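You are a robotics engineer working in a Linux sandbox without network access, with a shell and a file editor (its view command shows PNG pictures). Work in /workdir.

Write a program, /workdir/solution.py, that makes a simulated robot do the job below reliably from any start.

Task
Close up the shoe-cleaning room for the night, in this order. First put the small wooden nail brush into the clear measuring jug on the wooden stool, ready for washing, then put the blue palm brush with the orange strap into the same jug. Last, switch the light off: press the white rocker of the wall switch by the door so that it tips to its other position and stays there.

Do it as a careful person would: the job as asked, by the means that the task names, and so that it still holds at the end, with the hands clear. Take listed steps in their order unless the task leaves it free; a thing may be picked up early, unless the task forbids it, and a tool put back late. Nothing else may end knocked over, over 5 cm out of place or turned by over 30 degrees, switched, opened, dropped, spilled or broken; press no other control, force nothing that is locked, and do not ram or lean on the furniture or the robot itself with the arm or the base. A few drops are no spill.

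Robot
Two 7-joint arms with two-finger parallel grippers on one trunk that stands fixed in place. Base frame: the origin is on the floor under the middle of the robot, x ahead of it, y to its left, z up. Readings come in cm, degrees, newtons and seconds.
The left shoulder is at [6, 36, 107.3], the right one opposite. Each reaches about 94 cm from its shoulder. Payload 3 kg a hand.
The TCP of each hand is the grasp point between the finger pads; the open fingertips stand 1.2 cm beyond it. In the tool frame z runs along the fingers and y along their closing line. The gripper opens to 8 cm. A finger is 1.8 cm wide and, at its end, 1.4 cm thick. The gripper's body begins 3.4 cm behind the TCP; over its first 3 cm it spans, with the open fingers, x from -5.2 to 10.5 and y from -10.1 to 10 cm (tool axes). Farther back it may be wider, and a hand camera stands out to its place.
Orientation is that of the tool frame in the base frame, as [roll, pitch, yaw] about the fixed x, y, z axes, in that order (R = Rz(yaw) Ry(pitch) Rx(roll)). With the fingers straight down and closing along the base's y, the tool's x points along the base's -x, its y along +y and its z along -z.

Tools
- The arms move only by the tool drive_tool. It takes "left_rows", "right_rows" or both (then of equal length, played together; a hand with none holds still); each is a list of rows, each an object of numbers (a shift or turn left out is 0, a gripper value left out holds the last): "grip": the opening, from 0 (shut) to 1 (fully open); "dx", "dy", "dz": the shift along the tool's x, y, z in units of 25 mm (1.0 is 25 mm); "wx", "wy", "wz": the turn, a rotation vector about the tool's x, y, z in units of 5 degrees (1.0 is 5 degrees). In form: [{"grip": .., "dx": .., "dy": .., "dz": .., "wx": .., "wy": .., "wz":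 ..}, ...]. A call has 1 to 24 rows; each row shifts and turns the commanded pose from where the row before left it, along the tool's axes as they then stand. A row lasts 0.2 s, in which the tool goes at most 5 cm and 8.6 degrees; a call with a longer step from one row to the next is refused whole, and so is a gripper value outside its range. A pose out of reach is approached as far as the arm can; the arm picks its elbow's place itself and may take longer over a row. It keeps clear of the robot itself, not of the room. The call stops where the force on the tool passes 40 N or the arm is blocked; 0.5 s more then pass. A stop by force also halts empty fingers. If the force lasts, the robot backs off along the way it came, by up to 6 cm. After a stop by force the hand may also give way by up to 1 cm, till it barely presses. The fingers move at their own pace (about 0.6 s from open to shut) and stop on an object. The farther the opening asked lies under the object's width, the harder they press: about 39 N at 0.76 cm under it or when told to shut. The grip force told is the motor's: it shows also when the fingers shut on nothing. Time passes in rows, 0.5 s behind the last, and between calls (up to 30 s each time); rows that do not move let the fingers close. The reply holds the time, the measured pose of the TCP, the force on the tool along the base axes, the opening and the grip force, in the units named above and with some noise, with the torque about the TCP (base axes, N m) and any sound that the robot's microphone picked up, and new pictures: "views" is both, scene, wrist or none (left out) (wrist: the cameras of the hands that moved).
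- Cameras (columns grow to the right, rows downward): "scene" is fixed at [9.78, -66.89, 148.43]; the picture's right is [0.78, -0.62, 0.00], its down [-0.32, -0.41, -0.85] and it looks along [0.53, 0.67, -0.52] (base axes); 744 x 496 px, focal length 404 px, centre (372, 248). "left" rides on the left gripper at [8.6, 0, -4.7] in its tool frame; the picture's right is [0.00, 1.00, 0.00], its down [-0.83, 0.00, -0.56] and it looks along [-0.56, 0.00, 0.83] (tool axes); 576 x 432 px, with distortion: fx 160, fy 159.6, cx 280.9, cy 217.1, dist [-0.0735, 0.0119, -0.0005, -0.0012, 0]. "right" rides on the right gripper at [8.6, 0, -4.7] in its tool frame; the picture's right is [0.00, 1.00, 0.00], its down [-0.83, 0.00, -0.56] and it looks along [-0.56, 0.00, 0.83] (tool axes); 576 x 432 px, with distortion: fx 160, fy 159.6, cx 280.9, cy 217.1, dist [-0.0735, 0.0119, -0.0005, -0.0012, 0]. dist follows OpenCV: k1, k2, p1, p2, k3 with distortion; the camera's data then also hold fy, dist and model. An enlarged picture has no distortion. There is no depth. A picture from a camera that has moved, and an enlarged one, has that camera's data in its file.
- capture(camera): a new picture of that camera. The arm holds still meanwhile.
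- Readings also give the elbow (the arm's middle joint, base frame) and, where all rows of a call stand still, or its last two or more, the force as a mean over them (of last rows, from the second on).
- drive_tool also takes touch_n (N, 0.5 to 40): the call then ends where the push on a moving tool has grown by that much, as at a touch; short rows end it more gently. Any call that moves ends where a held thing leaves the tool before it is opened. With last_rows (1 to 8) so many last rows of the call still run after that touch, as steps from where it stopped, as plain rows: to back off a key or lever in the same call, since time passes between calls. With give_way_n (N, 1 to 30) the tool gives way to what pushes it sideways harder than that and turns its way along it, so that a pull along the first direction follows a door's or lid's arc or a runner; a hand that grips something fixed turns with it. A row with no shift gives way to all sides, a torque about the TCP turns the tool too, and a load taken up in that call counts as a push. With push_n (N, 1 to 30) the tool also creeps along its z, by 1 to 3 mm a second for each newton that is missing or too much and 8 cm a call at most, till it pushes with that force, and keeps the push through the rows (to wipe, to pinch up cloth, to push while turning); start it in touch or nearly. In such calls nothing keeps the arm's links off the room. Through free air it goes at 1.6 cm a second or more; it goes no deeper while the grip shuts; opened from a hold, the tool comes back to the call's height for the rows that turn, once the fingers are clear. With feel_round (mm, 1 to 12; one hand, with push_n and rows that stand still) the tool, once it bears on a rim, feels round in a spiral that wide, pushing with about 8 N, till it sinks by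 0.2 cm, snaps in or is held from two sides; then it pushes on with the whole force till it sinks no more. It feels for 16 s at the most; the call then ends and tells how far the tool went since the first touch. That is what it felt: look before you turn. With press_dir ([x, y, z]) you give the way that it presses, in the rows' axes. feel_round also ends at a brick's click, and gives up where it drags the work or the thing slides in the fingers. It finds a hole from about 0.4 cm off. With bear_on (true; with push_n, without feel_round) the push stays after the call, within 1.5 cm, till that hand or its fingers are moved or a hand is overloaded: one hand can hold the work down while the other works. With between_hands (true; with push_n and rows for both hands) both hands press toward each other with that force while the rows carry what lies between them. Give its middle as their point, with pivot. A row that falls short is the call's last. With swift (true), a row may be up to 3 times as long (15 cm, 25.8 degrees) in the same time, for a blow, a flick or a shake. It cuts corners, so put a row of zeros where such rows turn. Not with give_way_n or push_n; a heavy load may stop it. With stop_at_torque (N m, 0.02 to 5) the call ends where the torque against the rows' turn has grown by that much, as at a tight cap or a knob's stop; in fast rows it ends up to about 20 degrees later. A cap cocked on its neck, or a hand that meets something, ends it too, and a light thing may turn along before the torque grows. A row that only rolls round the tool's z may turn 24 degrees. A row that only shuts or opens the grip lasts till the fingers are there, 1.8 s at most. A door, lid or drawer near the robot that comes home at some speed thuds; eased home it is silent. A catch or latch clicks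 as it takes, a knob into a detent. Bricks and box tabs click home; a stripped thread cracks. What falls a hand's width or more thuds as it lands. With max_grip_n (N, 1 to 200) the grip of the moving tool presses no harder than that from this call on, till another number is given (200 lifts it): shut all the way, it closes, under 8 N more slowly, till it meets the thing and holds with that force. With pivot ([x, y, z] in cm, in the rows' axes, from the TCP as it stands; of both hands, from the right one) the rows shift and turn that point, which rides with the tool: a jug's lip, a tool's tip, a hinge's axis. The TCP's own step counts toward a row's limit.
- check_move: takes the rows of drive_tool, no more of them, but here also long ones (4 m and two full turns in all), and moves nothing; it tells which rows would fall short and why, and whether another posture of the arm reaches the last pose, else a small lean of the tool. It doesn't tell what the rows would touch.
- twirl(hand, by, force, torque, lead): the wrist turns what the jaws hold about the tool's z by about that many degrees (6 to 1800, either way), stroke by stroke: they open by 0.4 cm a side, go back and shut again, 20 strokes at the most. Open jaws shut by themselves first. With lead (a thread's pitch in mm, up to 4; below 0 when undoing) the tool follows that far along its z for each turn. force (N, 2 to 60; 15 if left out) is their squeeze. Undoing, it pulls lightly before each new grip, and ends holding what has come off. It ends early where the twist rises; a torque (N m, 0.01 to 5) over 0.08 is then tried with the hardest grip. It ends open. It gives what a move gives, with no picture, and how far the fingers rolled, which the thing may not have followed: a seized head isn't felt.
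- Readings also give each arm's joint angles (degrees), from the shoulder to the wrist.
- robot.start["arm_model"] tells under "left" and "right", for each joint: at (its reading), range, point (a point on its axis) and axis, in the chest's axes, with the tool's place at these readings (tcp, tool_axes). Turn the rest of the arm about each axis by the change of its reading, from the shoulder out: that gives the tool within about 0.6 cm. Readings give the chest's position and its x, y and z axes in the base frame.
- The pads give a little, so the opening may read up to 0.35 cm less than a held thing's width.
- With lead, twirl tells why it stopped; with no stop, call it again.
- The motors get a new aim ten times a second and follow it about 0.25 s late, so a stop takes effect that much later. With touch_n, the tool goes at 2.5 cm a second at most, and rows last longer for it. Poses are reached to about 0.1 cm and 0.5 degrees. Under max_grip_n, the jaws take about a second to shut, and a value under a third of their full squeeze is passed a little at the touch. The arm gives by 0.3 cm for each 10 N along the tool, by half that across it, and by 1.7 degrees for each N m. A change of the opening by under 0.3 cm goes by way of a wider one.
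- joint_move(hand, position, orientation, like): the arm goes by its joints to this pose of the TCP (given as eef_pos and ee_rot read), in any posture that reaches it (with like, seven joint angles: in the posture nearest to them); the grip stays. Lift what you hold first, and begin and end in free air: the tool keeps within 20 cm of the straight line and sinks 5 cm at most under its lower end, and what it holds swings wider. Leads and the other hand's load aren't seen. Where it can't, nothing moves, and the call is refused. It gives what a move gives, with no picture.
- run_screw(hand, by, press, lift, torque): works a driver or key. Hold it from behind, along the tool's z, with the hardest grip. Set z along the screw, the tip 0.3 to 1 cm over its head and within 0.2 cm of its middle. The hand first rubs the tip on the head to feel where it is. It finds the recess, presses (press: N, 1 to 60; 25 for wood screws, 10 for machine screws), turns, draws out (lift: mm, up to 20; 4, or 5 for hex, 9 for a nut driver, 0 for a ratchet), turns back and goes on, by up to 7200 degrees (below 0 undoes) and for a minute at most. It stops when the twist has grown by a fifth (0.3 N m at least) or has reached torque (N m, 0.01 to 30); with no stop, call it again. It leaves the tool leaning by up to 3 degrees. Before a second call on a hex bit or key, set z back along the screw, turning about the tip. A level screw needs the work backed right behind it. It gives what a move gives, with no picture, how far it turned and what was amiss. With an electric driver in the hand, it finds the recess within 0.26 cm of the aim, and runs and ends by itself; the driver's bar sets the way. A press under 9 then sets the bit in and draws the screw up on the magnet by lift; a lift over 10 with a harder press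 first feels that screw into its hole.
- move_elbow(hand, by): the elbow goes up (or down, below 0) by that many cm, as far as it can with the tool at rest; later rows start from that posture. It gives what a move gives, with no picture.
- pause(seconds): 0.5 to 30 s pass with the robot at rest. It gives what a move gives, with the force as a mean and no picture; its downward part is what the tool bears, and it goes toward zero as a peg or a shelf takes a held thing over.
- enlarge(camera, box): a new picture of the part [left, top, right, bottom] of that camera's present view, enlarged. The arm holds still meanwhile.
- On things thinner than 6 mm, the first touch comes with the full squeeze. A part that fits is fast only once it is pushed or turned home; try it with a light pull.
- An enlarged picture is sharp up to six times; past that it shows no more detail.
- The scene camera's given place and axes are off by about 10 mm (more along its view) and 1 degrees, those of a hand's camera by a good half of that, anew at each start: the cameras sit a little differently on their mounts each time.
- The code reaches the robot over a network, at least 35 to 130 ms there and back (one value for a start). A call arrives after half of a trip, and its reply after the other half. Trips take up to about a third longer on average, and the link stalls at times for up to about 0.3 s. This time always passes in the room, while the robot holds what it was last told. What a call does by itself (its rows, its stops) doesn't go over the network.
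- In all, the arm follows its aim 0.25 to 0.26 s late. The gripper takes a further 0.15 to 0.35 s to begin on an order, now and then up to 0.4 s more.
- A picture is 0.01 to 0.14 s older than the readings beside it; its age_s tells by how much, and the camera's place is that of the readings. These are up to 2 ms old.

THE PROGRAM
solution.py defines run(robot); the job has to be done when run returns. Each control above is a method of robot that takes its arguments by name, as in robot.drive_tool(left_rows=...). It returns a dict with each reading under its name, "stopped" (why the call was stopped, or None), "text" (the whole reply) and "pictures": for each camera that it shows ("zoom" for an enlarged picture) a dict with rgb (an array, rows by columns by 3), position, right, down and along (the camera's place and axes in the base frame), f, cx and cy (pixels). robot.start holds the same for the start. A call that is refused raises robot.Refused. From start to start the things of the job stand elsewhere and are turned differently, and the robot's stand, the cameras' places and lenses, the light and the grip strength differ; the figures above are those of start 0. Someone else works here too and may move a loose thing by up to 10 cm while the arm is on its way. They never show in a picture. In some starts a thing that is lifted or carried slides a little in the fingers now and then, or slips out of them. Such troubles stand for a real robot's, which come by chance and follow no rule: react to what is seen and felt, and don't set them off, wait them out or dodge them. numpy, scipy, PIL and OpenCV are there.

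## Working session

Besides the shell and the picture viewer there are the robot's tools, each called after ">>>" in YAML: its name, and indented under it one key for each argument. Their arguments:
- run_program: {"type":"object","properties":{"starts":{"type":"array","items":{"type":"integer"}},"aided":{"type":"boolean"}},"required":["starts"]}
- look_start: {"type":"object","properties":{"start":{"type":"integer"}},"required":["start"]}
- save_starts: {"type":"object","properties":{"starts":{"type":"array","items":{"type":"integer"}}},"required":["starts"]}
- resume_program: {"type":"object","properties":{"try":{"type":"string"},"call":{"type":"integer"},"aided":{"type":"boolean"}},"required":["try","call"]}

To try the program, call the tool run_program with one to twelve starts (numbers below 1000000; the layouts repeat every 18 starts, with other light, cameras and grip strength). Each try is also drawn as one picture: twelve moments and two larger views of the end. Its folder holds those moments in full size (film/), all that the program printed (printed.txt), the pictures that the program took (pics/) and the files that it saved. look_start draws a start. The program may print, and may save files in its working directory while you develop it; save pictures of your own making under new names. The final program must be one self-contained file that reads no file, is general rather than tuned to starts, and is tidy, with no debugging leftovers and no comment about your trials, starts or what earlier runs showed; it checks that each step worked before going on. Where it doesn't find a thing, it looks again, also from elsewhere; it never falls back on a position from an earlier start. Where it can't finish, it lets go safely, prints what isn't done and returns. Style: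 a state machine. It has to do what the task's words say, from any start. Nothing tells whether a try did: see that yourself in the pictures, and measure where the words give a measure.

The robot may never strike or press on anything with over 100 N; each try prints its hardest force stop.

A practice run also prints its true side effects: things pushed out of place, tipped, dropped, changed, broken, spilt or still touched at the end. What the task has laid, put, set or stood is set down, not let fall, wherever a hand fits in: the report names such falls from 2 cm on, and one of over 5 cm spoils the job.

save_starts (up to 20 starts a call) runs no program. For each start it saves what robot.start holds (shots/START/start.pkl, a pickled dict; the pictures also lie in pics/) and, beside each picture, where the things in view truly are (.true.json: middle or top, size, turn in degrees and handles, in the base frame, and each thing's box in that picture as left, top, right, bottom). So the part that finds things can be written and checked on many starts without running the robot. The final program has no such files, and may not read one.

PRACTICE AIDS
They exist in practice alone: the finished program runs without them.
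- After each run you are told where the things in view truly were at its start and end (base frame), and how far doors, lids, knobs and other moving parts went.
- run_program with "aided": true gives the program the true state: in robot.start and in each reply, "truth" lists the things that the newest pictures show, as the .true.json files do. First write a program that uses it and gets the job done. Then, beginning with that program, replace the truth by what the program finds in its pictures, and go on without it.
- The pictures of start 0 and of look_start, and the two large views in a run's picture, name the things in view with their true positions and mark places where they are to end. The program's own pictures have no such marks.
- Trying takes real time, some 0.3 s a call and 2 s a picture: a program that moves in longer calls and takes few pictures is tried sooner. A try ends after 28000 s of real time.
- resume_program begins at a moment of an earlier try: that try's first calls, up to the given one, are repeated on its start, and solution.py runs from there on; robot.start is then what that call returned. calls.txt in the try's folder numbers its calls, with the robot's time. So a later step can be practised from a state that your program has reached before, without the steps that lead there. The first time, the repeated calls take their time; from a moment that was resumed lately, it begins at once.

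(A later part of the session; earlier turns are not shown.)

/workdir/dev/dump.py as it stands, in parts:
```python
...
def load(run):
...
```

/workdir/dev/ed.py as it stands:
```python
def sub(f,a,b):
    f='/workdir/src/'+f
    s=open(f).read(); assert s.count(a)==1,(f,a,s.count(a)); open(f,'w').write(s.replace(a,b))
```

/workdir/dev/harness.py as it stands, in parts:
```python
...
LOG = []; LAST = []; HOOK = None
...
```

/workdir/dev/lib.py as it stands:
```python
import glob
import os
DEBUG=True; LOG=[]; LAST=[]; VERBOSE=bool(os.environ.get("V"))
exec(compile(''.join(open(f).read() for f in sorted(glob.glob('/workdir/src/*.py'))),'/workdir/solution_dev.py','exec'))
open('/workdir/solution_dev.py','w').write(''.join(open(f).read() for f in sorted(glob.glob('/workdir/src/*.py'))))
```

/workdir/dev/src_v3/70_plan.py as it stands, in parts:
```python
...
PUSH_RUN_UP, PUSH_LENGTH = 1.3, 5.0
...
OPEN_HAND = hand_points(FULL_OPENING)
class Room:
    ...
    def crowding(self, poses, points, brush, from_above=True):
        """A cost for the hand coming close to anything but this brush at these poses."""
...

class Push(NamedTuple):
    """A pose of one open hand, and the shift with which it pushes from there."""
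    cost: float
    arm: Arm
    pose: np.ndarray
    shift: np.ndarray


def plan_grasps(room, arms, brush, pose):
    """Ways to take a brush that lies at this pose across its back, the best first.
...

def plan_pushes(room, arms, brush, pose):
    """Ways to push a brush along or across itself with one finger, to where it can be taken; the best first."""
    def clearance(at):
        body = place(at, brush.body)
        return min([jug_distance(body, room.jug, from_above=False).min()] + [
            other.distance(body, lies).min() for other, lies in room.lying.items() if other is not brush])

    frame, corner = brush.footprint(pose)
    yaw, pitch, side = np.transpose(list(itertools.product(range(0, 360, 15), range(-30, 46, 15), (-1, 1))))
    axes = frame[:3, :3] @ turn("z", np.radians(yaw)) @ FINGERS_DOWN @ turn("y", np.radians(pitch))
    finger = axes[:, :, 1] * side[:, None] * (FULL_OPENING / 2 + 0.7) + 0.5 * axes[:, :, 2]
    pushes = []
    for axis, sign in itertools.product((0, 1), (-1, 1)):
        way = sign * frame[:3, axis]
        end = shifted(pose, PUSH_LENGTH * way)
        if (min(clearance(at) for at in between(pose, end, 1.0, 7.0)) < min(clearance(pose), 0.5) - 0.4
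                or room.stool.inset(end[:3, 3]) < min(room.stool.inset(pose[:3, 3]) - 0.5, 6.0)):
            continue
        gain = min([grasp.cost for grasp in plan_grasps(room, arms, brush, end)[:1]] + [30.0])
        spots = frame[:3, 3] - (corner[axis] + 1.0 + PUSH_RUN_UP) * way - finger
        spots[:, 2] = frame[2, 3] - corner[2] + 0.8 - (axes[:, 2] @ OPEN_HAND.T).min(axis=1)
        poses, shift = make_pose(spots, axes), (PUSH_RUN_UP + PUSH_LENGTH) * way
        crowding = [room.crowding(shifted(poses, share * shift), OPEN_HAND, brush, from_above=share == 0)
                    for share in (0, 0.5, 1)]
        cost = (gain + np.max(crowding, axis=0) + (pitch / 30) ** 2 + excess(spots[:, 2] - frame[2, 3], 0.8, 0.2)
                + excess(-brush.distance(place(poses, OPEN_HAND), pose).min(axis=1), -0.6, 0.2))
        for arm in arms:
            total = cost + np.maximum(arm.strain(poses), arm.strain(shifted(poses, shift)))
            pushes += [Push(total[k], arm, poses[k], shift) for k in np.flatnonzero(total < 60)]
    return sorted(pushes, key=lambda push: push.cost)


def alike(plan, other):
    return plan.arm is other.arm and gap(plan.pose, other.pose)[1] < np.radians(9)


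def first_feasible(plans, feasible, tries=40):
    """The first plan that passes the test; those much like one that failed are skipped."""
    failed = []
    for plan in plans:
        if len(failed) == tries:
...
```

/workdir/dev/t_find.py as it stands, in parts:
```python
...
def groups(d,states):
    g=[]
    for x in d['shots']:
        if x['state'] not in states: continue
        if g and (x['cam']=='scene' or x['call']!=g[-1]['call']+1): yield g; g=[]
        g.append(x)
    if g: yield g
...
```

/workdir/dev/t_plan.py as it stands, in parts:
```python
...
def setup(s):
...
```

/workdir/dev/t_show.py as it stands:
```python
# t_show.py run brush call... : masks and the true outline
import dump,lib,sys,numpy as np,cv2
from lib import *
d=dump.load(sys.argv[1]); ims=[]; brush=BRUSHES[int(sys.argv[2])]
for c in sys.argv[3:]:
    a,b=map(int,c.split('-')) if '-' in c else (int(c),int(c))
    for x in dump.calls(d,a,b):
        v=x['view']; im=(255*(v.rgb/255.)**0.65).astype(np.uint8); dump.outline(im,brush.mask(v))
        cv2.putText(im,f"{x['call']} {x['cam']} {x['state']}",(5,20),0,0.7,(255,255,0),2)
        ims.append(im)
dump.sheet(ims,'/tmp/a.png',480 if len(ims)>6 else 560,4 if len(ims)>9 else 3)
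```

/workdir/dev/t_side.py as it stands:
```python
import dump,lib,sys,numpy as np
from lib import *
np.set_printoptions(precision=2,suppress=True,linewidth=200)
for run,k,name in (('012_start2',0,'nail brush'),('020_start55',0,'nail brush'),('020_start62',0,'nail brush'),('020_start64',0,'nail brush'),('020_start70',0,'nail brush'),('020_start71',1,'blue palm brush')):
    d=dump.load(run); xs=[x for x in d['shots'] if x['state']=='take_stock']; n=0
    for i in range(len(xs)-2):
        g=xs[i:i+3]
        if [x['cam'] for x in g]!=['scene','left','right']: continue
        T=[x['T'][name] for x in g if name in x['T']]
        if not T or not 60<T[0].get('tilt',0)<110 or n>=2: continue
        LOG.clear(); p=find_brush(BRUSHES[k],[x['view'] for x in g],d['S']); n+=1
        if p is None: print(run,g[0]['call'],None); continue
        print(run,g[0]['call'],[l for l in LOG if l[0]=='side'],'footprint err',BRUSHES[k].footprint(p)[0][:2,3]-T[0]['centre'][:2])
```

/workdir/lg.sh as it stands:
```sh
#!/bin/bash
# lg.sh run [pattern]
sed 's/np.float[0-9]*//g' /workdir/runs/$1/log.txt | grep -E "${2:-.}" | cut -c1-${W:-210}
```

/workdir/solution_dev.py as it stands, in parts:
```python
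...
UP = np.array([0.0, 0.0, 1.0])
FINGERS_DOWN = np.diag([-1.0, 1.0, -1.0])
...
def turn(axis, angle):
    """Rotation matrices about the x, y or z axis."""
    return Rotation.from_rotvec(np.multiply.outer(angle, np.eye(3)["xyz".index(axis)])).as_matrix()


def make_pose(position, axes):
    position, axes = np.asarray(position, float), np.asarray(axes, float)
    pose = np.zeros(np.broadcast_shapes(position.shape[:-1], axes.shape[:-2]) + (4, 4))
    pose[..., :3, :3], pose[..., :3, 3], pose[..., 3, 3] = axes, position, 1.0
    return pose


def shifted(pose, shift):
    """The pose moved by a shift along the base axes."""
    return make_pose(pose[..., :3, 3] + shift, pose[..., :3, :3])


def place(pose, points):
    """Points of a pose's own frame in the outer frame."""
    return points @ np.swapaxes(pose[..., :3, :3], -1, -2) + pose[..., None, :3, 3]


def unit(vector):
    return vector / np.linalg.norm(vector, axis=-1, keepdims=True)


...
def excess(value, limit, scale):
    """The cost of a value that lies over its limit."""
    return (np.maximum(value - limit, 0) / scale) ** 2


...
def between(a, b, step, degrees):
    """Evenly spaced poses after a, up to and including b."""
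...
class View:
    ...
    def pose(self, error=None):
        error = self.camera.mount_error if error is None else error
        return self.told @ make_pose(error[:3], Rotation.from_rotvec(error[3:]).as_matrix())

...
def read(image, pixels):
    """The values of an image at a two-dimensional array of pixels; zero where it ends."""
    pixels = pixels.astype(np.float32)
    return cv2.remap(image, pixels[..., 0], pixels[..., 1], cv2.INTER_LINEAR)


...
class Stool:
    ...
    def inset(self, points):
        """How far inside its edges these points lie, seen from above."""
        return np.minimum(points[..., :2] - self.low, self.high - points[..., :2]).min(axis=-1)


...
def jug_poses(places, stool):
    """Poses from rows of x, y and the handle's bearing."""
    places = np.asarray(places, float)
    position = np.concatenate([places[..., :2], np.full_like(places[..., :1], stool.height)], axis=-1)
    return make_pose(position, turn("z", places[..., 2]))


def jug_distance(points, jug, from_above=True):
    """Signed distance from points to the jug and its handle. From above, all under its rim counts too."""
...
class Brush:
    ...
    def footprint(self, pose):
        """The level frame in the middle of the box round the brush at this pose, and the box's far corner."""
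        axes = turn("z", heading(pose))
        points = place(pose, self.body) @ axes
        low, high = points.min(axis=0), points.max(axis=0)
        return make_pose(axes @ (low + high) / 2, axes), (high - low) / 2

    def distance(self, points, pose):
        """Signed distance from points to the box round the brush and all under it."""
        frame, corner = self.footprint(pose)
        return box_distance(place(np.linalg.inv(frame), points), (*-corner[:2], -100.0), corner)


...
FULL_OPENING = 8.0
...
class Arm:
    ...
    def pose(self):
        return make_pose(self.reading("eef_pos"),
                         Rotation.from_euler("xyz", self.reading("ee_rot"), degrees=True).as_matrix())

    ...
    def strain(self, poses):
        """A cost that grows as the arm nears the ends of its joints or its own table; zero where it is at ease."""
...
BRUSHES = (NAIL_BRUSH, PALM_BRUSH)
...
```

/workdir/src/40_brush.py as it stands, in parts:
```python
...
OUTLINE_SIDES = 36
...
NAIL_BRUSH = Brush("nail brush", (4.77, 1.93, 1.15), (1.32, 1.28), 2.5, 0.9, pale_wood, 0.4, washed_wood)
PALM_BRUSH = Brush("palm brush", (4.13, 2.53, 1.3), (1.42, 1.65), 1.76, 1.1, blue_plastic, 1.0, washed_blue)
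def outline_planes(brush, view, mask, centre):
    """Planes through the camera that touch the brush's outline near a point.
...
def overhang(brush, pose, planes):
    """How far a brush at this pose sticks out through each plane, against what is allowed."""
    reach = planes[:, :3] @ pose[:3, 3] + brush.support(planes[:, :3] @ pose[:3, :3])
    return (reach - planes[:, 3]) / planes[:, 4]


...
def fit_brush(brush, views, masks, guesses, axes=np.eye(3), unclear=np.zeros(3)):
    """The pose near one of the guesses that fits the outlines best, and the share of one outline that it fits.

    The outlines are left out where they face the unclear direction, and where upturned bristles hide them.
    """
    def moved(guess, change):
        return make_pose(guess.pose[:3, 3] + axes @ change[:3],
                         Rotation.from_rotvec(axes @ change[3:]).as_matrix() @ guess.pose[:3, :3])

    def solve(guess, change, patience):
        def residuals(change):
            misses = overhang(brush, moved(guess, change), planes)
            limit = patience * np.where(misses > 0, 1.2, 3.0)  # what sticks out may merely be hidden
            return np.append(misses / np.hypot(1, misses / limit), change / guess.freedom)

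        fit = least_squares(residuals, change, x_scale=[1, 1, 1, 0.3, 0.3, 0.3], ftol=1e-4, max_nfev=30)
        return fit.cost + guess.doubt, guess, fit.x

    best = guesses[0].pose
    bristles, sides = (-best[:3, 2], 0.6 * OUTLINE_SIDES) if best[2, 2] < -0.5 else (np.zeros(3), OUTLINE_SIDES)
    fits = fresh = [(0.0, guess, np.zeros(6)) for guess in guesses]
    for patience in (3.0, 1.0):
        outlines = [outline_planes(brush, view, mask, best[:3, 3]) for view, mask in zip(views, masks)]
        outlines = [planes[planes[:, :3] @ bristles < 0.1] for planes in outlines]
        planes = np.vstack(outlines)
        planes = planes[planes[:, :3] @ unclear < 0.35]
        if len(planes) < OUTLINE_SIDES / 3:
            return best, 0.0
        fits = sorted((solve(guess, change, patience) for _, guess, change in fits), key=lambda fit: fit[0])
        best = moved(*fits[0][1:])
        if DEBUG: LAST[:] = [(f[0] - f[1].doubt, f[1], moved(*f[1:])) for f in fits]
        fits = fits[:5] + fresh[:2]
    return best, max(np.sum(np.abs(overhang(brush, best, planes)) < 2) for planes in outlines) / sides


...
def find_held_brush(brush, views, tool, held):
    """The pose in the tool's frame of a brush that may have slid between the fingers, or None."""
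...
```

View /workdir/runs/022_start59/film.png

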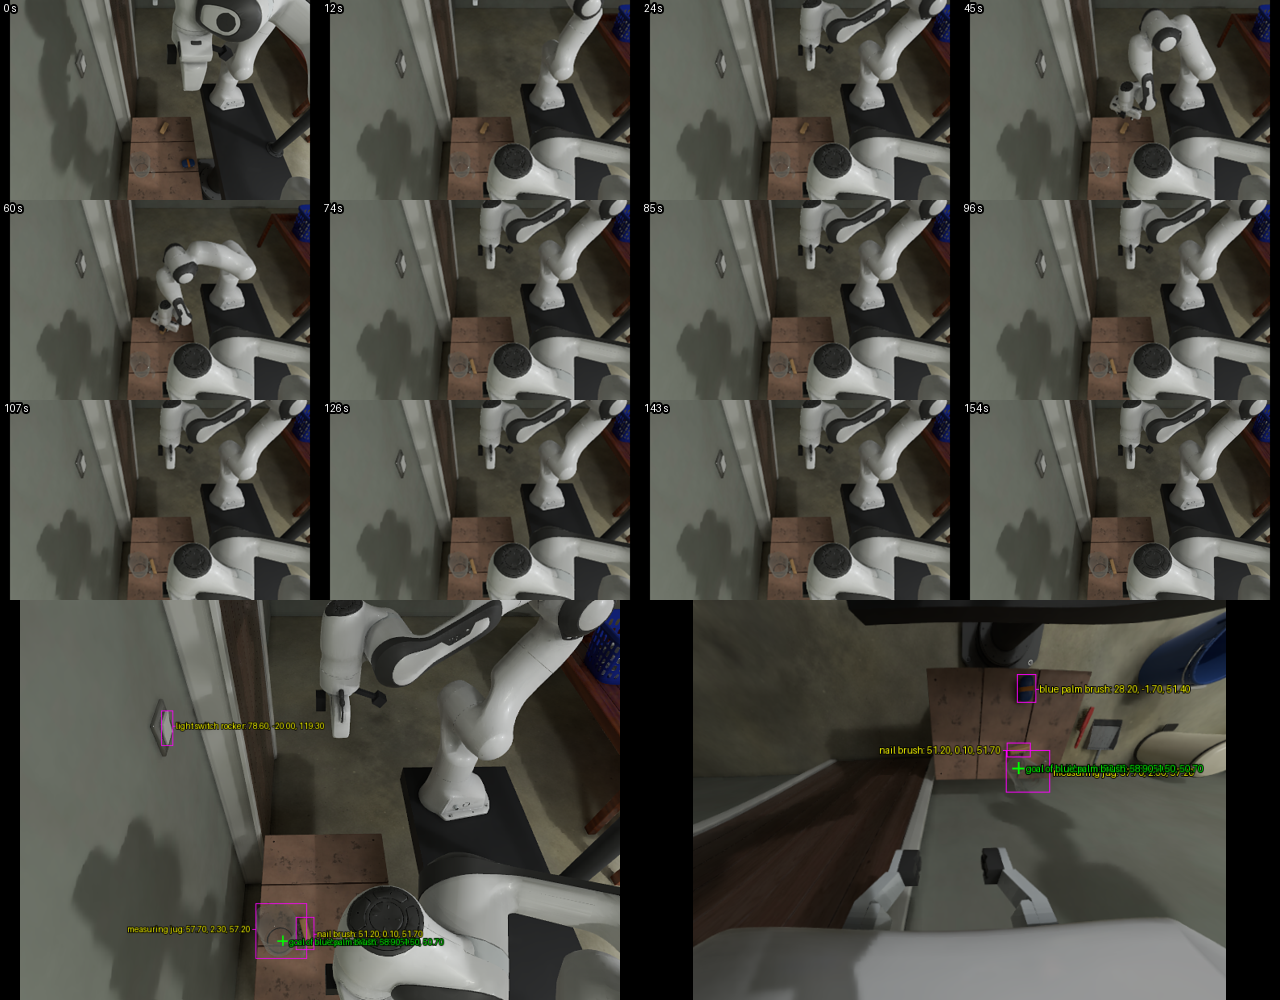

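```bash
cd /workdir && for r in 022_start58 022_start60 022_start61; do echo == $r; W=230 ./lg.sh $r 'cpu|EXP|!|grasp cost|TROUBLE|brush \[' | grep -B7 -A2 'TROUBLE' | cut -c1-200 | head -42; done; cd dev; python t_show.py 022_start57 0 97-99 105-107
```

```text
== 022_start58
[259s c220] EXP drop palm brush [46.21  4.52 67.51] 10.61097106981253 0.5907886653063701 -0.15003082244341737
[265s c222]    ! drive_tool None thud {'right': ([46.1, 4.6, 70.46], 5.54)}
[272s c234] take_stock cpu 1.1 right [41.87, -29.8, 111.64] [-179.9, 0.1, 180.0] w 5.54 q [-32 -43  34 144  24  75 -12] aimerr [-0.13  0.2  -0.36]
[272s c234]      palm brush [28.35 -0.02 51.8 ] up 1.0 err [-0.05  0.08] 0.5 true z 51.4 0
[282s c238] approach cpu 0.7 right [28.29, -0.07, 68.54] [-179.7, -30.0, -104.7] w 7.86 q [-71 -56 137 122  41  54 -40] aimerr [-0.06 -0.05 -0.51]
[282s c238]      grasp cost 4.6 [28.35 -0.02 52.05] tilt 30
[282s c238]      palm brush [28.35 -0.02 51.8 ] up 1.0 err [-0.05  0.08] 0.5 true z 51.4 0
[290s c245]   TROUBLE Trouble('the fingers did not get round the palm brush: None')
[290s c245] close_in cpu 1.5 right [28.28, 0.08, 58.05] [-180.0, -30.2, -105.0] w 7.86 q [-99 -61 164 113  18  39 -23] aimerr [0. 0. 0.]
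[290s c245]      palm brush [28.39  0.   51.85] up 1.0 err [-0.01  0.1 ] 0.2 true z 51.4 0
[291s c246] recover cpu 0.0 right [28.28, 0.08, 58.06] [-180.0, -30.2, -105.0] w 7.86 q [-99 -60 164 113  18  39 -23] aimerr [0.   0.   0.01]
[291s c246]      palm brush [28.39  0.   51.85] up 1.0 err [-0.01  0.1 ] 0.2 true z 51.4 0
[297s c257] take_stock cpu 1.0 right [41.89, -30.06, 111.91] [179.6, 0.0, 180.0] w 7.86 q [-38 -46  38 143  27  77 -16] aimerr [-0.11 -0.06 -0.09]
[297s c257]      palm brush [28.37 -0.04 51.79] up 1.0 err [-0.03  0.06] 0.2 true z 51.4 0
[306s c261] approach cpu 0.7 right [28.49, 1.04, 68.97] [179.9, -29.8, -114.7] w 7.86 q [-73 -56 137 119  44  59 -34] aimerr [ 0.03  0.01 -0.08]
[306s c261]      grasp cost 5.3 [28.46  1.03 52.05] tilt 30
[306s c261]      palm brush [28.37 -0.04 51.79] up 1.0 err [-0.03  0.06] 0.2 true z 51.4 0
[314s c268]   TROUBLE Trouble('the fingers did not get round the palm brush: None')
[314s c268] close_in cpu 1.4 right [28.35, 1.0, 57.38] [179.9, -29.9, -114.7] w 7.86 q [-81 -71 146 108  50  53 -35] aimerr [0. 0. 0.]
[314s c268]      palm brush [28.38 -0.01 51.84] up 1.0 err [-0.02  0.09] 0.2 true z 51.4 0
== 022_start60
[116s c94] take_stock cpu 1.1 left [41.8, 29.41, 112.23] [179.9, -0.1, 179.7] w 7.98 q [ 17 -35  -5 144  -3  71  13] aimerr [-0.2  -0.59  0.23]
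[116s c94]      nail brush [37.61 -6.67 50.81] up -1.0 err [0.21 0.03] 0.6 true z 51.7 180
[116s c94]      palm brush [61.06 17.3  51.61] up 1.0 err [ 0.16 -0.  ] 1.0 true z 51.4 0
[124s c98] approach cpu 0.7 right [35.58, -8.69, 68.95] [179.9, 15.1, -119.2] w 6.63 q [ 26  41  14 152   6 -26 -31] aimerr [ 0.08 -0.22  0.13]
[124s c98]      grasp cost 17.9 [35.5  -8.47 51.82] tilt 15
[124s c98]      nail brush [37.61 -6.67 50.81] up -1.0 err [0.21 0.03] 0.6 true z 51.7 180
[124s c98]      palm brush [61.06 17.3  51.61] up 1.0 err [ 0.16 -0.  ] 1.0 true z 51.4 0
[132s c105]   TROUBLE Trouble('the fingers did not get round the nail brush: None')
[132s c105] close_in cpu 1.7 right [35.39, -8.51, 58.63] [179.8, 14.9, -119.7] w 6.63 q [ 35  61   4 138  -5 -33 -19] aimerr [0. 0. 0.]
[132s c105]      nail brush [37.53 -6.61 50.85] up -1.0 err [0.13 0.09] 0.0 true z 51.7 180
--
[137s c116] take_stock cpu 1.1 right [41.85, -30.03, 111.81] [-179.9, -0.3, 180.0] w 6.63 q [ 24 -36 -12 145  -8  71  16] aimerr [-0.15 -0.03 -0.19]
[137s c116]      nail brush [37.62 -6.64 50.8 ] up -1.0 err [0.22 0.06] 0.3 true z 51.7 180
[137s c116]      palm brush [61.04 17.3  51.63] up 1.0 err [ 0.14 -0.  ] 1.1 true z 51.4 0
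[148s c122] approach cpu 0.8 left [35.41, -8.57, 69.15] [180.0, -45.1, 60.3] w 6.66 q [ 74  53  -7 100 -32  62 -28] aimerr [-0.09 -0.14  0.2 ]
[148s c122]      grasp cost 21.1 [35.5  -8.43 51.95] tilt 45
[148s c122]      nail brush [37.62 -6.64 50.8 ] up -1.0 err [0.22 0.06] 0.3 true z 51.7 180
[148s c122]      palm brush [61.04 17.3  51.63] up 1.0 err [ 0.14 -0.  ] 1.1 true z 51.4 0
[157s c138]   TROUBLE Trouble('the nail brush is out of sight')
[157s c138] close_in cpu 2.4 left [35.35, -8.22, 55.74] [179.9, -45.2, 60.3] w 6.66 q [ 56  75  12  83 -54  67 -16] aimerr [-0.01  0.09  0.29]
[157s c138]      nail brush [37.48 -6.53 50.81] up -1.0 err [0.08 0.17] 0.1 true z 51.7 180
== 022_start61
[52s c39] approach cpu 0.9 right [72.68, -19.67, 69.07] [179.9, 14.8, -147.2] w 6.69 q [ -5  59  17  96 -29  15  -3] aimerr [0.12 0.1  0.1 ]
[52s c39]      grasp cost 5.1 [ 72.56 -19.77  52.53] tilt 15
[52s c39]      nail brush [ 72.56 -19.77  52.63] up 1.0 err [0.06 0.13] -0.2 true z 51.7 0
[52s c39]      palm brush [77.32 30.1  51.95] up 1.0 err [-0.18  0.1 ] -0.7 true z 51.4 0
[65s c53] close_in cpu 3.0 right [72.46, -19.98, 52.65] [179.9, 14.8, -146.7] w 6.69 q [ -1  85  14  72 -28  11  -7] aimerr [-0.06 -0.04  0.25]
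[65s c53]      nail brush [ 72.52 -19.94  52.5 ] up 1.0 err [ 0.02 -0.04] 0.2 true z 51.7 0
[65s c53]      palm brush [77.32 30.1  51.95] up 1.0 err [-0.18  0.1 ] -0.7 true z 51.4 0
[67s c55]   TROUBLE Trouble('the nail brush is not in the fingers')
[67s c55] pick_up cpu 0.2 right [72.51, -19.95, 55.7] [180.0, 14.8, -146.7] w 0.0 q [ -2  80  14  78 -32  11  -4] aimerr [-0.01 -0.01  0.3 ]
[67s c55]      palm brush [77.32 30.1  51.95] up 1.0 err [-0.18  0.1 ] -0.7 true z 51.4 0
```

View /tmp/a.png

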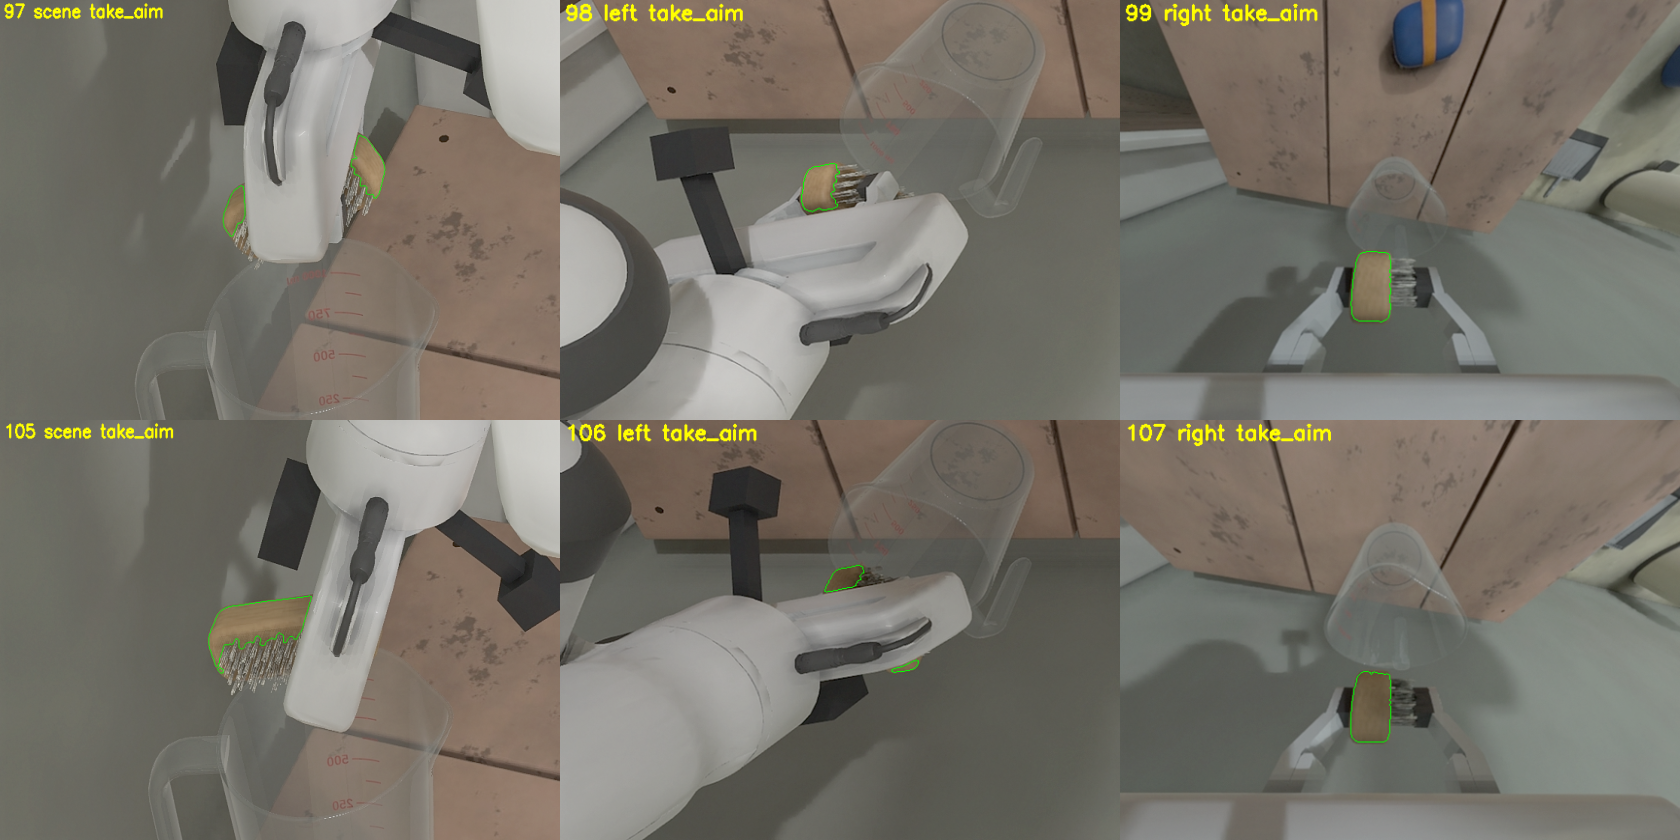

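```bash
cd /workdir/dev && python - <<'E'
from ed import sub
sub('40_brush.py','''    The outlines are left out where they face the unclear direction, and where upturned bristles hide them.
''','''    The outlines are left out where they face the unclear direction, and where the bristles hide them.
''')
sub('40_brush.py','''    best = guesses[0].pose
    bristles, sides = (-best[:3, 2], 0.6 * OUTLINE_SIDES) if best[2, 2] < -0.5 else (np.zeros(3), OUTLINE_SIDES)
    fits = fresh = [(0.0, guess, np.zeros(6)) for guess in guesses]
    for patience in (3.0, 1.0):
        outlines = [outline_planes(brush, view, mask, best[:3, 3]) for view, mask in zip(views, masks)]
        outlines = [planes[planes[:, :3] @ bristles < 0.1] for planes in outlines]
''','''    best = guesses[0].pose
    bristles = -best[:3, 2]
    hidden = [bristles @ unit(view.pose()[:3, 3] - best[:3, 3]) > 0.2 for view in views]
    fits = fresh = [(0.0, guess, np.zeros(6)) for guess in guesses]
    for patience in (3.0, 1.0):
        outlines = [outline_planes(brush, view, mask, best[:3, 3]) for view, mask in zip(views, masks)]
        outlines = [planes[planes[:, :3] @ bristles < 0.1] if partly else planes
                    for planes, partly in zip(outlines, hidden)]
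''')
sub('40_brush.py','''    return best, max(np.sum(np.abs(overhang(brush, best, planes)) < 2) for planes in outlines) / sides
''','''    return best, max(np.sum(np.abs(overhang(brush, best, planes)) < 2) / (0.6 if partly else 1.0)
                     for planes, partly in zip(outlines, hidden)) / OUTLINE_SIDES
''')
E
cat > t_held.py <<'E'
# refit the held brush in all take_aim looks; compare the box centre with the truth
import dump,lib,glob,sys,numpy as np
from lib import *
from t_find import groups
np.set_printoptions(precision=2,suppress=True,linewidth=200)
N={'nail brush':(NAIL_BRUSH,'nail brush'),'palm brush':(PALM_BRUSH,'blue palm brush')}
out=[]
for f in sorted(glob.glob('/workdir/runs/*/dump.pkl')):
    r=f.split('/')[-2]
    if not any(r.startswith(a) for a in sys.argv[1:]): continue
    d=dump.load(r); gs=list(groups(d,('take_aim',)))
    for a,g in zip(gs,gs[1:]):
        if g[0]['call']!=a[-1]['call']+1 or g[0]['held'] is None: continue
        b,n=N[g[0]['brush']]; T={}
        for x in g: T.update(x['T'])
        if n not in T: continue
        c=np.array(T[n]['centre']); tool=min(g[0]['tool'].values(),key=lambda p:np.linalg.norm(p[:3,3]-c))
        if np.linalg.norm(tool[:3,3]-c)>6: continue
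        mid=np.array([[0,0,(b.body[:,2].min()+b.body[:,2].max())/2]])
        LOG.clear(); h=find_held_brush(b,[x['view'] for x in g],tool,g[0]['held'])
        e0=np.linalg.norm(place(tool@g[0]['held'],mid)[0]-c)
        e1=np.nan if h is None else np.linalg.norm(place(tool@h,mid)[0]-c)
        out.append((round(float(e1),2),round(float(e0),2),r,g[0]['call'],b.name,T[n].get('tilt'),LOG[-1][2:]))
print(len(out),'median',np.nanmedian([o[0] for o in out]))
for o in sorted(out,key=lambda o:-np.nan_to_num(o[0],nan=9))[:12]: print(o)
E
python t_held.py 018 019 020 021 022; python t_side.py | cut -c1-150; cat t_push.py | head -50
```

```text
68 median 0.20500000000000002
(1.79, 1.81, '022_start57', 105, 'nail brush', 90, (np.float64(0.65), array([0.04, 0.  ])))
(1.74, 1.72, '022_start57', 116, 'nail brush', 90, (np.float64(0.65), array([0.03, 0.  ])))
(1.66, 1.68, '022_start60', 182, 'nail brush', 127, (np.float64(0.44), array([0.16, 0.02])))
(1.6, 1.61, '022_start57', 127, 'nail brush', 90, (np.float64(0.65), array([0.04, 0.  ])))
(1.02, 0.98, '022_start57', 97, 'nail brush', 90, (np.float64(0.83), array([0.47, 0.09])))
(0.63, 0.68, '022_start61', 131, 'nail brush', 91, (np.float64(0.6), array([0.15, 0.02])))
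(0.62, 0.57, '021_start57', 97, 'nail brush', 90, (np.float64(0.88), array([0.19, 0.02])))
(0.49, 0.6, '019_start45', 114, 'nail brush', 0, (np.float64(0.64), array([0.12, 0.04])))
(0.47, 0.42, '022_start56', 216, 'palm brush', 140, (np.float64(0.64), array([0.27, 0.14])))
(0.41, 0.34, '018_start43', 124, 'palm brush', 30, (np.float64(0.56), array([0.1 , 0.01])))
(0.4, 0.38, '022_start58', 308, 'palm brush', 45, (np.float64(0.64), array([0.18, 0.01])))
(0.39, 0.31, '019_start52', 61, 'nail brush', 15, (np.float64(0.83), array([0.14, 0.01])))
012_start2 73 [('side', [np.float64(0.07), np.float64(0.4)])] footprint err [-0.07  0.13]
012_start2 76 [('side', [np.float64(0.07), np.float64(0.41)])] footprint err [-0.05  0.1 ]
020_start55 62 [('side', [np.float64(0.02), np.float64(1.0)])] footprint err [-0.04  0.12]
020_start55 65 [('side', [np.float64(0.02), np.float64(1.0)])] footprint err [-0.06  0.1 ]
020_start62 62 [('side', [np.float64(0.17), np.float64(1.0)])] footprint err [-0.01 -0.01]
020_start62 65 [('side', [np.float64(0.18), np.float64(1.0)])] footprint err [ 0.04 -0.02]
020_start64 63 [('side', [np.float64(0.04), np.float64(0.27)])] footprint err [-0.15  0.09]
020_start64 66 [('side', [np.float64(0.03), np.float64(0.28)])] footprint err [-0.11  0.11]
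020_start70 61 [('side', [np.float64(0.97), np.float64(0.04)])] footprint err [ 0.11 -0.01]
020_start70 64 [('side', [np.float64(0.96), np.float64(0.01)])] footprint err [0.09 0.03]
020_start71 213 [('side', [np.float64(0.24), np.float64(0.01)])] footprint err [ 0.1  -0.16]
020_start71 216 [('side', [np.float64(0.25), np.float64(0.0)])] footprint err [ 0.1  -0.15]
import sys,time; sys.path.insert(0,'dev')
from t_plan import *
room,arms=setup(18+17)
for jug,bear in (([52,0,0.],-1.9),([52,0,0.],3.14),([62,0,1.5],0.),([52,0,0.],1.0)):
  room.jug=jug_poses(jug,room.stool); print('jug',jug,'bearing',bear)
  for b in BRUSHES:
    for ang in (75,90):
        for g in (0,1.5,3):
            u=np.array([np.cos(bear),np.sin(bear),0]); 
            for r in np.arange(5,30,.1):
                P=make_pose(room.jug[:3,3]+r*u+b.rests[0][1]*UP,turn('z',bear+np.radians(ang)))
                if jug_distance(place(P,b.body),room.jug,False).min()>g: break
            room.lying={b:P}; G=plan_grasps(room,arms,b,P); t=time.time(); p=plan_pushes(room,arms,b,P); t=time.time()-t
            line=f'  {b.name[:4]} {ang} gap {g} grasp {G[0].cost if G else -1:.0f} '
            if p:
                q=p[0]; line+=f'push {q.cost:.0f} {q.arm.name} way {q.shift@P[:3,:3]} tilt {np.degrees(np.arccos(-q.pose[2,2]*.99999)):.0f} z {q.pose[2,3]-50:.1f} clear {[round(float(jug_distance(place(shifted(q.pose,k*q.shift),OPEN_HAND),room.jug,k==0).min()),1) for k in (0,.5,1)]} t {t:.1f}'
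            print(line)
```

```bash
cd /workdir/dev && cat t_plan.py | head -40; python - <<'E'
from ed import sub
sub('70_plan.py','''class Push(NamedTuple):
    """A pose of one open hand, and the shift with which it pushes from there."""
    cost: float
    arm: Arm
    pose: np.ndarray
    shift: np.ndarray
''','''class Push(NamedTuple):
    """A pose of one open hand, the shift with which it pushes from there, and whether from on top of the brush."""
    cost: float
    arm: Arm
    pose: np.ndarray
    shift: np.ndarray
    on_top: bool
''')
s=open('/workdir/src/70_plan.py').read()
i=s.index('def plan_pushes'); j=s.index('def alike')
s=s[:i]+'''def plan_pushes(room, arms, brush, pose):
    """Ways to shift a brush along or across itself with one finger, to where it can be taken; the best first.

    The finger pushes from behind or, where it cannot get there, bears on top of the brush.
    """
    def clearance(at):
        body = place(at, brush.body)
        return min([jug_distance(body, room.jug, from_above=False).min()] + [
            other.distance(body, lies).min() for other, lies in room.lying.items() if other is not brush])

    frame, corner = brush.footprint(pose)
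    yaw, pitch, side = np.transpose(list(itertools.product(range(0, 360, 15), range(-30, 46, 15), (-1, 1))))
    axes = frame[:3, :3] @ turn("z", np.radians(yaw)) @ FINGERS_DOWN @ turn("y", np.radians(pitch))
    lowest = (axes[:, 2] @ OPEN_HAND.T).min(axis=1)
    tips = np.column_stack([-0.6 * np.sign(pitch), side * (FULL_OPENING / 2 + 0.7), np.full(len(side), 1.0)])
    tips = np.einsum("kij,kj->ki", axes, tips)
    pushes = []
    for axis, sign in itertools.product((0, 1), (-1, 1)):
        way = sign * frame[:3, axis]
        end = shifted(pose, PUSH_LENGTH * way)
        if (min(clearance(at) for at in between(pose, end, 1.0, 7.0)) < min(clearance(pose), 0.5) - 0.4
                or room.stool.inset(end[:3, 3]) < min(room.stool.inset(pose[:3, 3]) - 0.5, 6.0)):
            continue
        gain = min([grasp.cost for grasp in plan_grasps(room, arms, brush, end)[:1]] + [30.0])
        touches = [(frame[:3, 3] - (corner[axis] + 1.0 + PUSH_RUN_UP) * way, 0.8 - corner[2], False)]
        touches += [(pose[:3, 3] + along * (corner[0] - 2.0) * frame[:3, 0], corner[2], True) for along in (-1, 0, 1)]
        for spot, rise, on_top in touches:
            spots = spot - tips
            spots[:, 2] = frame[2, 3] + rise - lowest
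            poses, shift = make_pose(spots, axes), (PUSH_LENGTH + PUSH_RUN_UP * (not on_top)) * way
            cost = (gain + 8.0 * on_top + (pitch / 30) ** 2 + excess(tips[:, 2] - lowest, 1.2, 0.1)
                    + room.crowding(poses, OPEN_HAND, brush))
            if not on_top:
                cost += excess(-brush.distance(place(poses, OPEN_HAND), pose).min(axis=1), -0.6, 0.2)
            for k in np.flatnonzero(cost < 60):
                path = shifted(poses[k], np.outer((0, 0.5, 1), shift))
                total = cost[k] + room.crowding(path[1:], OPEN_HAND, brush, from_above=False).max()
                pushes += [Push(total + arm.strain(path).max(), arm, poses[k], shift, on_top) for arm in arms]
    return sorted((push for push in pushes if push.cost < 60), key=lambda push: push.cost)


'''+s[j:]
open('/workdir/src/70_plan.py','w').write(s)
E
cat > t_push2.py <<'E'
import sys,time; sys.path.insert(0,'dev')
from t_plan import *
rng=np.random.default_rng(int(sys.argv[1])); N=int(sys.argv[2]); res=[]
while len(res)<N:
    room,arms=setup(int(rng.integers(18)))
    S=room.stool
    c=rng.uniform(S.low+8,S.high-7); a=rng.uniform(-3.14,3.14)
    room.jug=jug_poses([*c,a],S); b=BRUSHES[rng.integers(2)]
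    bear=rng.uniform(-3.14,3.14); u=np.array([np.cos(bear),np.sin(bear),0]); g=rng.uniform(0,2.5); ang=rng.uniform(70,110)
    for r in np.arange(5,30,.1):
        P=make_pose(room.jug[:3,3]+r*u+b.rests[0][1]*UP,turn('z',bear+np.radians(ang)))
        if jug_distance(place(P,b.body),room.jug,False).min()>g: break
    if S.inset(P[:3,3])<2.5: continue
    room.lying={b:P}
    if plan_grasps(room,arms,b,P): res.append('grasp'); continue
    t=time.time(); p=plan_pushes(room,arms,b,P); t=time.time()-t
    side=[q for q in p if not q.on_top]; top=[q for q in p if q.on_top]
    res.append('push' if side else 'drag' if top else 'none')
    print(res[-1],b.name[:4],'jug',c.round(),'brush',P[:2,3].round(),'wall',round(room.switch[0]),'push',round(side[0].cost) if side else '-','drag',round(top[0].cost) if top else '-',f'{t:.1f}s')
print({k:res.count(k) for k in set(res)})
E
cd ..; python dev/t_push2.py 0 70
```

```text
import sys,time; sys.path.insert(0,'dev')
from lib import *; from data import *
import pickle,glob,json
np.set_printoptions(precision=1,suppress=True,linewidth=220)
class R: pass
def setup(s):
    d=load(s); r=R(); r.start=d['start']; arms=[Arm(r,h) for h in HANDS]
    room=Room(); room.stool=calibrated(s)["stool"]; room.stool.height=50.; T=d['T']
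    room.switch=np.array(T['light switch rocker']['pivot'])
    j=T['measuring jug']; a=np.radians(j['yaw'])
    room.jug=jug_poses([j['centre'][0]-1.5*np.cos(a),j['centre'][1]-1.5*np.sin(a),a],room.stool)
    for b,n in ((NAIL_BRUSH,'nail brush'),(PALM_BRUSH,'blue palm brush')):
        room.lying[b]=make_pose([*T[n]['centre'][:2],50+b.rests[0][1]],turn('z',np.radians(T[n]['yaw'])))
    return room,arms
def describe(room,p,b):
    pts=hand_points(p.opening); P=p.pose; fr,_=b.footprint(room.lying[b])
    loc=np.linalg.inv(fr)@P
    return f"{p.arm.name[0]} cost {p.cost:.1f} off {loc[:3,3]} tilt {np.degrees(np.arccos(-P[2,2])):.0f} skew {np.degrees(np.arcsin(loc[0,1])):.0f} roll {np.degrees(np.arcsin(loc[2,1])):.0f} twist {np.degrees(p.arm.twist(P)):.0f} strain {p.arm.strain(P):.1f} jug {jug_distance(place(P,pts),room.jug).min():.1f} wall {room.fixed_clearance(P,pts):.1f}"
if __name__=='__main__':
  for s in range(18,36):
    room,arms=setup(s)
    for b in (NAIL_BRUSH,PALM_BRUSH):
        t=time.time(); g=plan_grasps(room,arms,b,room.lying[b]); t=time.time()-t
        if not g: print(s-18,b.name,'NONE'); continue
        p=g[0]; t1=time.time(); r=plan_releases(room,p.arm,b,p.held,2*b.half[1]-.2,p.pose); t1=time.time()-t1
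        q=r[0]; loc=np.linalg.inv(room.jug)@q.pose; load_=place(loc@p.held,b.body)
        print(s-18,b.name[:4],describe(room,p,b),f'| rel {q.cost:.1f} z {loc[2,3]:.1f} low {load_[:,2].min():.1f} tilt {np.degrees(np.arccos(-loc[2,2])):.0f} cl {mouth_distance(load_).min():.2f} {mouth_distance(place(loc,hand_points(q.opening))).min():.2f} st {p.arm.strain(q.pose):.1f} t {t:.1f} {t1:.1f}')
        del room.lying[b]Traceback (most recent call last):
  File "/workdir/dev/t_push2.py", line 5, in <module>
    room,arms=setup(int(rng.integers(18)))
              ~~~~~^^^^^^^^^^^^^^^^^^^^^^^
  File "/workdir/dev/t_plan.py", line 7, in setup
    d=load(s); r=R(); r.start=d['start']; arms=[Arm(r,h) for h in HANDS]
  File "/workdir/dev/data.py", line 3, in load
    d=pickle.load(open(glob.glob(f'/workdir/runs/00[78]_start{s}/data.pkl')[0],'rb'))
                       ~~~~~~~~~~~~~~~~~~~~~~~~~~~~~~~~~~~~~~~~~~~~~~~~~~~~^^^
IndexError: list index out of range
```

```bash
cd /workdir && sed -i 's/setup(int(rng.integers(18)))/setup(18+int(rng.integers(18)))/' dev/t_push2.py && time python dev/t_push2.py 0 70
```

```text
push palm jug [ 40. -24.] brush [ 36. -15.] wall 84 push 17 drag 13 2.9s
push palm jug [50.  7.] brush [44. -0.] wall 79 push 9 drag 17 3.0s
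push nail jug [45. 17.] brush [51. 10.] wall 79 push 7 drag 17 2.9s
push palm jug [ 37. -12.] brush [ 35. -21.] wall 74 push 33 drag 12 3.1s
push palm jug [ 54. -14.] brush [ 46. -18.] wall 79 push 32 drag 16 1.9s
push nail jug [ 56. -15.] brush [ 62. -20.] wall 84 push 37 drag 57 1.0s
none palm jug [36. 11.] brush [28. 14.] wall 84 push - drag - 1.0s
push nail jug [62.  9.] brush [55.  3.] wall 79 push 10 drag 14 3.2s
push palm jug [55. -3.] brush [52.  7.] wall 79 push 4 drag 12 2.9s
push nail jug [38. -1.] brush [45.  2.] wall 84 push 15 drag 17 3.1s
push palm jug [ 52. -22.] brush [ 60. -17.] wall 84 push 10 drag 14 3.4s
push palm jug [49. -5.] brush [56.  2.] wall 79 push 8 drag 15 3.6s
push palm jug [58. 15.] brush [66.  9.] wall 79 push 37 drag 29 2.8s
push palm jug [58. 18.] brush [63. 12.] wall 84 push 24 drag 20 2.9s
push nail jug [57. 14.] brush [52. 19.] wall 84 push 27 drag 29 1.0s
push nail jug [60. 26.] brush [63. 19.] wall 84 push 22 drag 21 2.8s
push palm jug [42. -5.] brush [ 46. -12.] wall 84 push 16 drag 16 2.7s
push nail jug [65. 12.] brush [73.  6.] wall 84 push 44 drag 28 1.8s
drag palm jug [32. -6.] brush [ 24. -11.] wall 74 push - drag 41 1.0s
push nail jug [60. 20.] brush [63. 13.] wall 84 push 26 drag 19 3.0s
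push nail jug [63.  7.] brush [54.  3.] wall 84 push 14 drag 17 3.3s
push nail jug [ 41. -27.] brush [ 34. -32.] wall 79 push 41 drag - 1.0s
push nail jug [61. 11.] brush [55.  5.] wall 89 push 34 drag 15 2.9s
push palm jug [64. -4.] brush [68.  3.] wall 84 push 38 drag 34 3.1s
push nail jug [56. 12.] brush [63. 15.] wall 84 push 25 drag 46 2.9s
drag nail jug [ 66. -22.] brush [ 63. -14.] wall 79 push - drag 19 1.0s
push palm jug [65. 23.] brush [60. 31.] wall 84 push 20 drag 29 1.0s
push palm jug [50. -8.] brush [44. -2.] wall 74 push 18 drag 19 2.9s
push palm jug [ 53. -15.] brush [ 52. -24.] wall 79 push 12 drag 21 3.0s
none palm jug [70. 26.] brush [79. 22.] wall 84 push - drag - 0.9s
push palm jug [68. 23.] brush [61. 30.] wall 84 push 6 drag 14 1.1s
push palm jug [ 46. -26.] brush [ 38. -30.] wall 79 push 26 drag 31 2.2s
drag palm jug [29. 13.] brush [25. 21.] wall 84 push - drag 28 0.9s
push palm jug [ 46. -23.] brush [ 46. -14.] wall 84 push 9 drag 16 3.1s
push nail jug [ 53. -17.] brush [ 48. -11.] wall 74 push 8 drag 17 3.2s
push palm jug [48. 11.] brush [44.  3.] wall 84 push 32 drag 42 1.0s
push nail jug [ 55. -11.] brush [ 47. -13.] wall 84 push 23 drag 20 2.9s
push palm jug [ 62. -17.] brush [ 52. -18.] wall 84 push 10 drag 14 2.9s
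drag palm jug [37. -3.] brush [31. -9.] wall 74 push - drag 47 0.8s
push palm jug [56. -9.] brush [63. -5.] wall 84 push 20 drag 18 2.7s
push palm jug [ 40. -19.] brush [ 32. -16.] wall 84 push 57 drag 22 2.9s
push palm jug [53. -4.] brush [57.  5.] wall 84 push 29 drag 14 2.2s
push palm jug [59. 13.] brush [59. 21.] wall 84 push 19 drag 24 1.0s
push palm jug [65.  9.] brush [57. 15.] wall 84 push 39 drag 12 1.2s
push palm jug [47. 12.] brush [55. 16.] wall 79 push 10 drag 16 3.2s
push palm jug [33. -1.] brush [40.  5.] wall 79 push 12 drag 16 2.7s
push nail jug [73.  4.] brush [69. 11.] wall 84 push 11 drag 20 2.6s
push nail jug [37.  3.] brush [40. 10.] wall 74 push 40 drag 17 2.0s
push nail jug [51.  6.] brush [48. -0.] wall 74 push 17 drag 32 2.7s
push palm jug [ 47. -24.] brush [ 44. -31.] wall 89 push 23 drag 29 0.9s
push nail jug [54. 11.] brush [61.  5.] wall 74 push 33 drag 15 2.3s
push palm jug [58. 18.] brush [51. 25.] wall 84 push 10 drag 19 1.0s
push palm jug [66.  5.] brush [58.  9.] wall 84 push 9 drag 16 2.7s
push palm jug [51. -8.] brush [ 46. -14.] wall 84 push 25 drag 27 0.8s
push palm jug [ 37. -23.] brush [ 46. -27.] wall 79 push 9 drag 14 2.9s
push nail jug [61.  1.] brush [69. -2.] wall 89 push 54 drag 51 1.0s
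{'grasp': 14, 'none': 2, 'drag': 4, 'push': 50}
real	2m38.573s
user	2m42.786s
sys	0m15.013s
```

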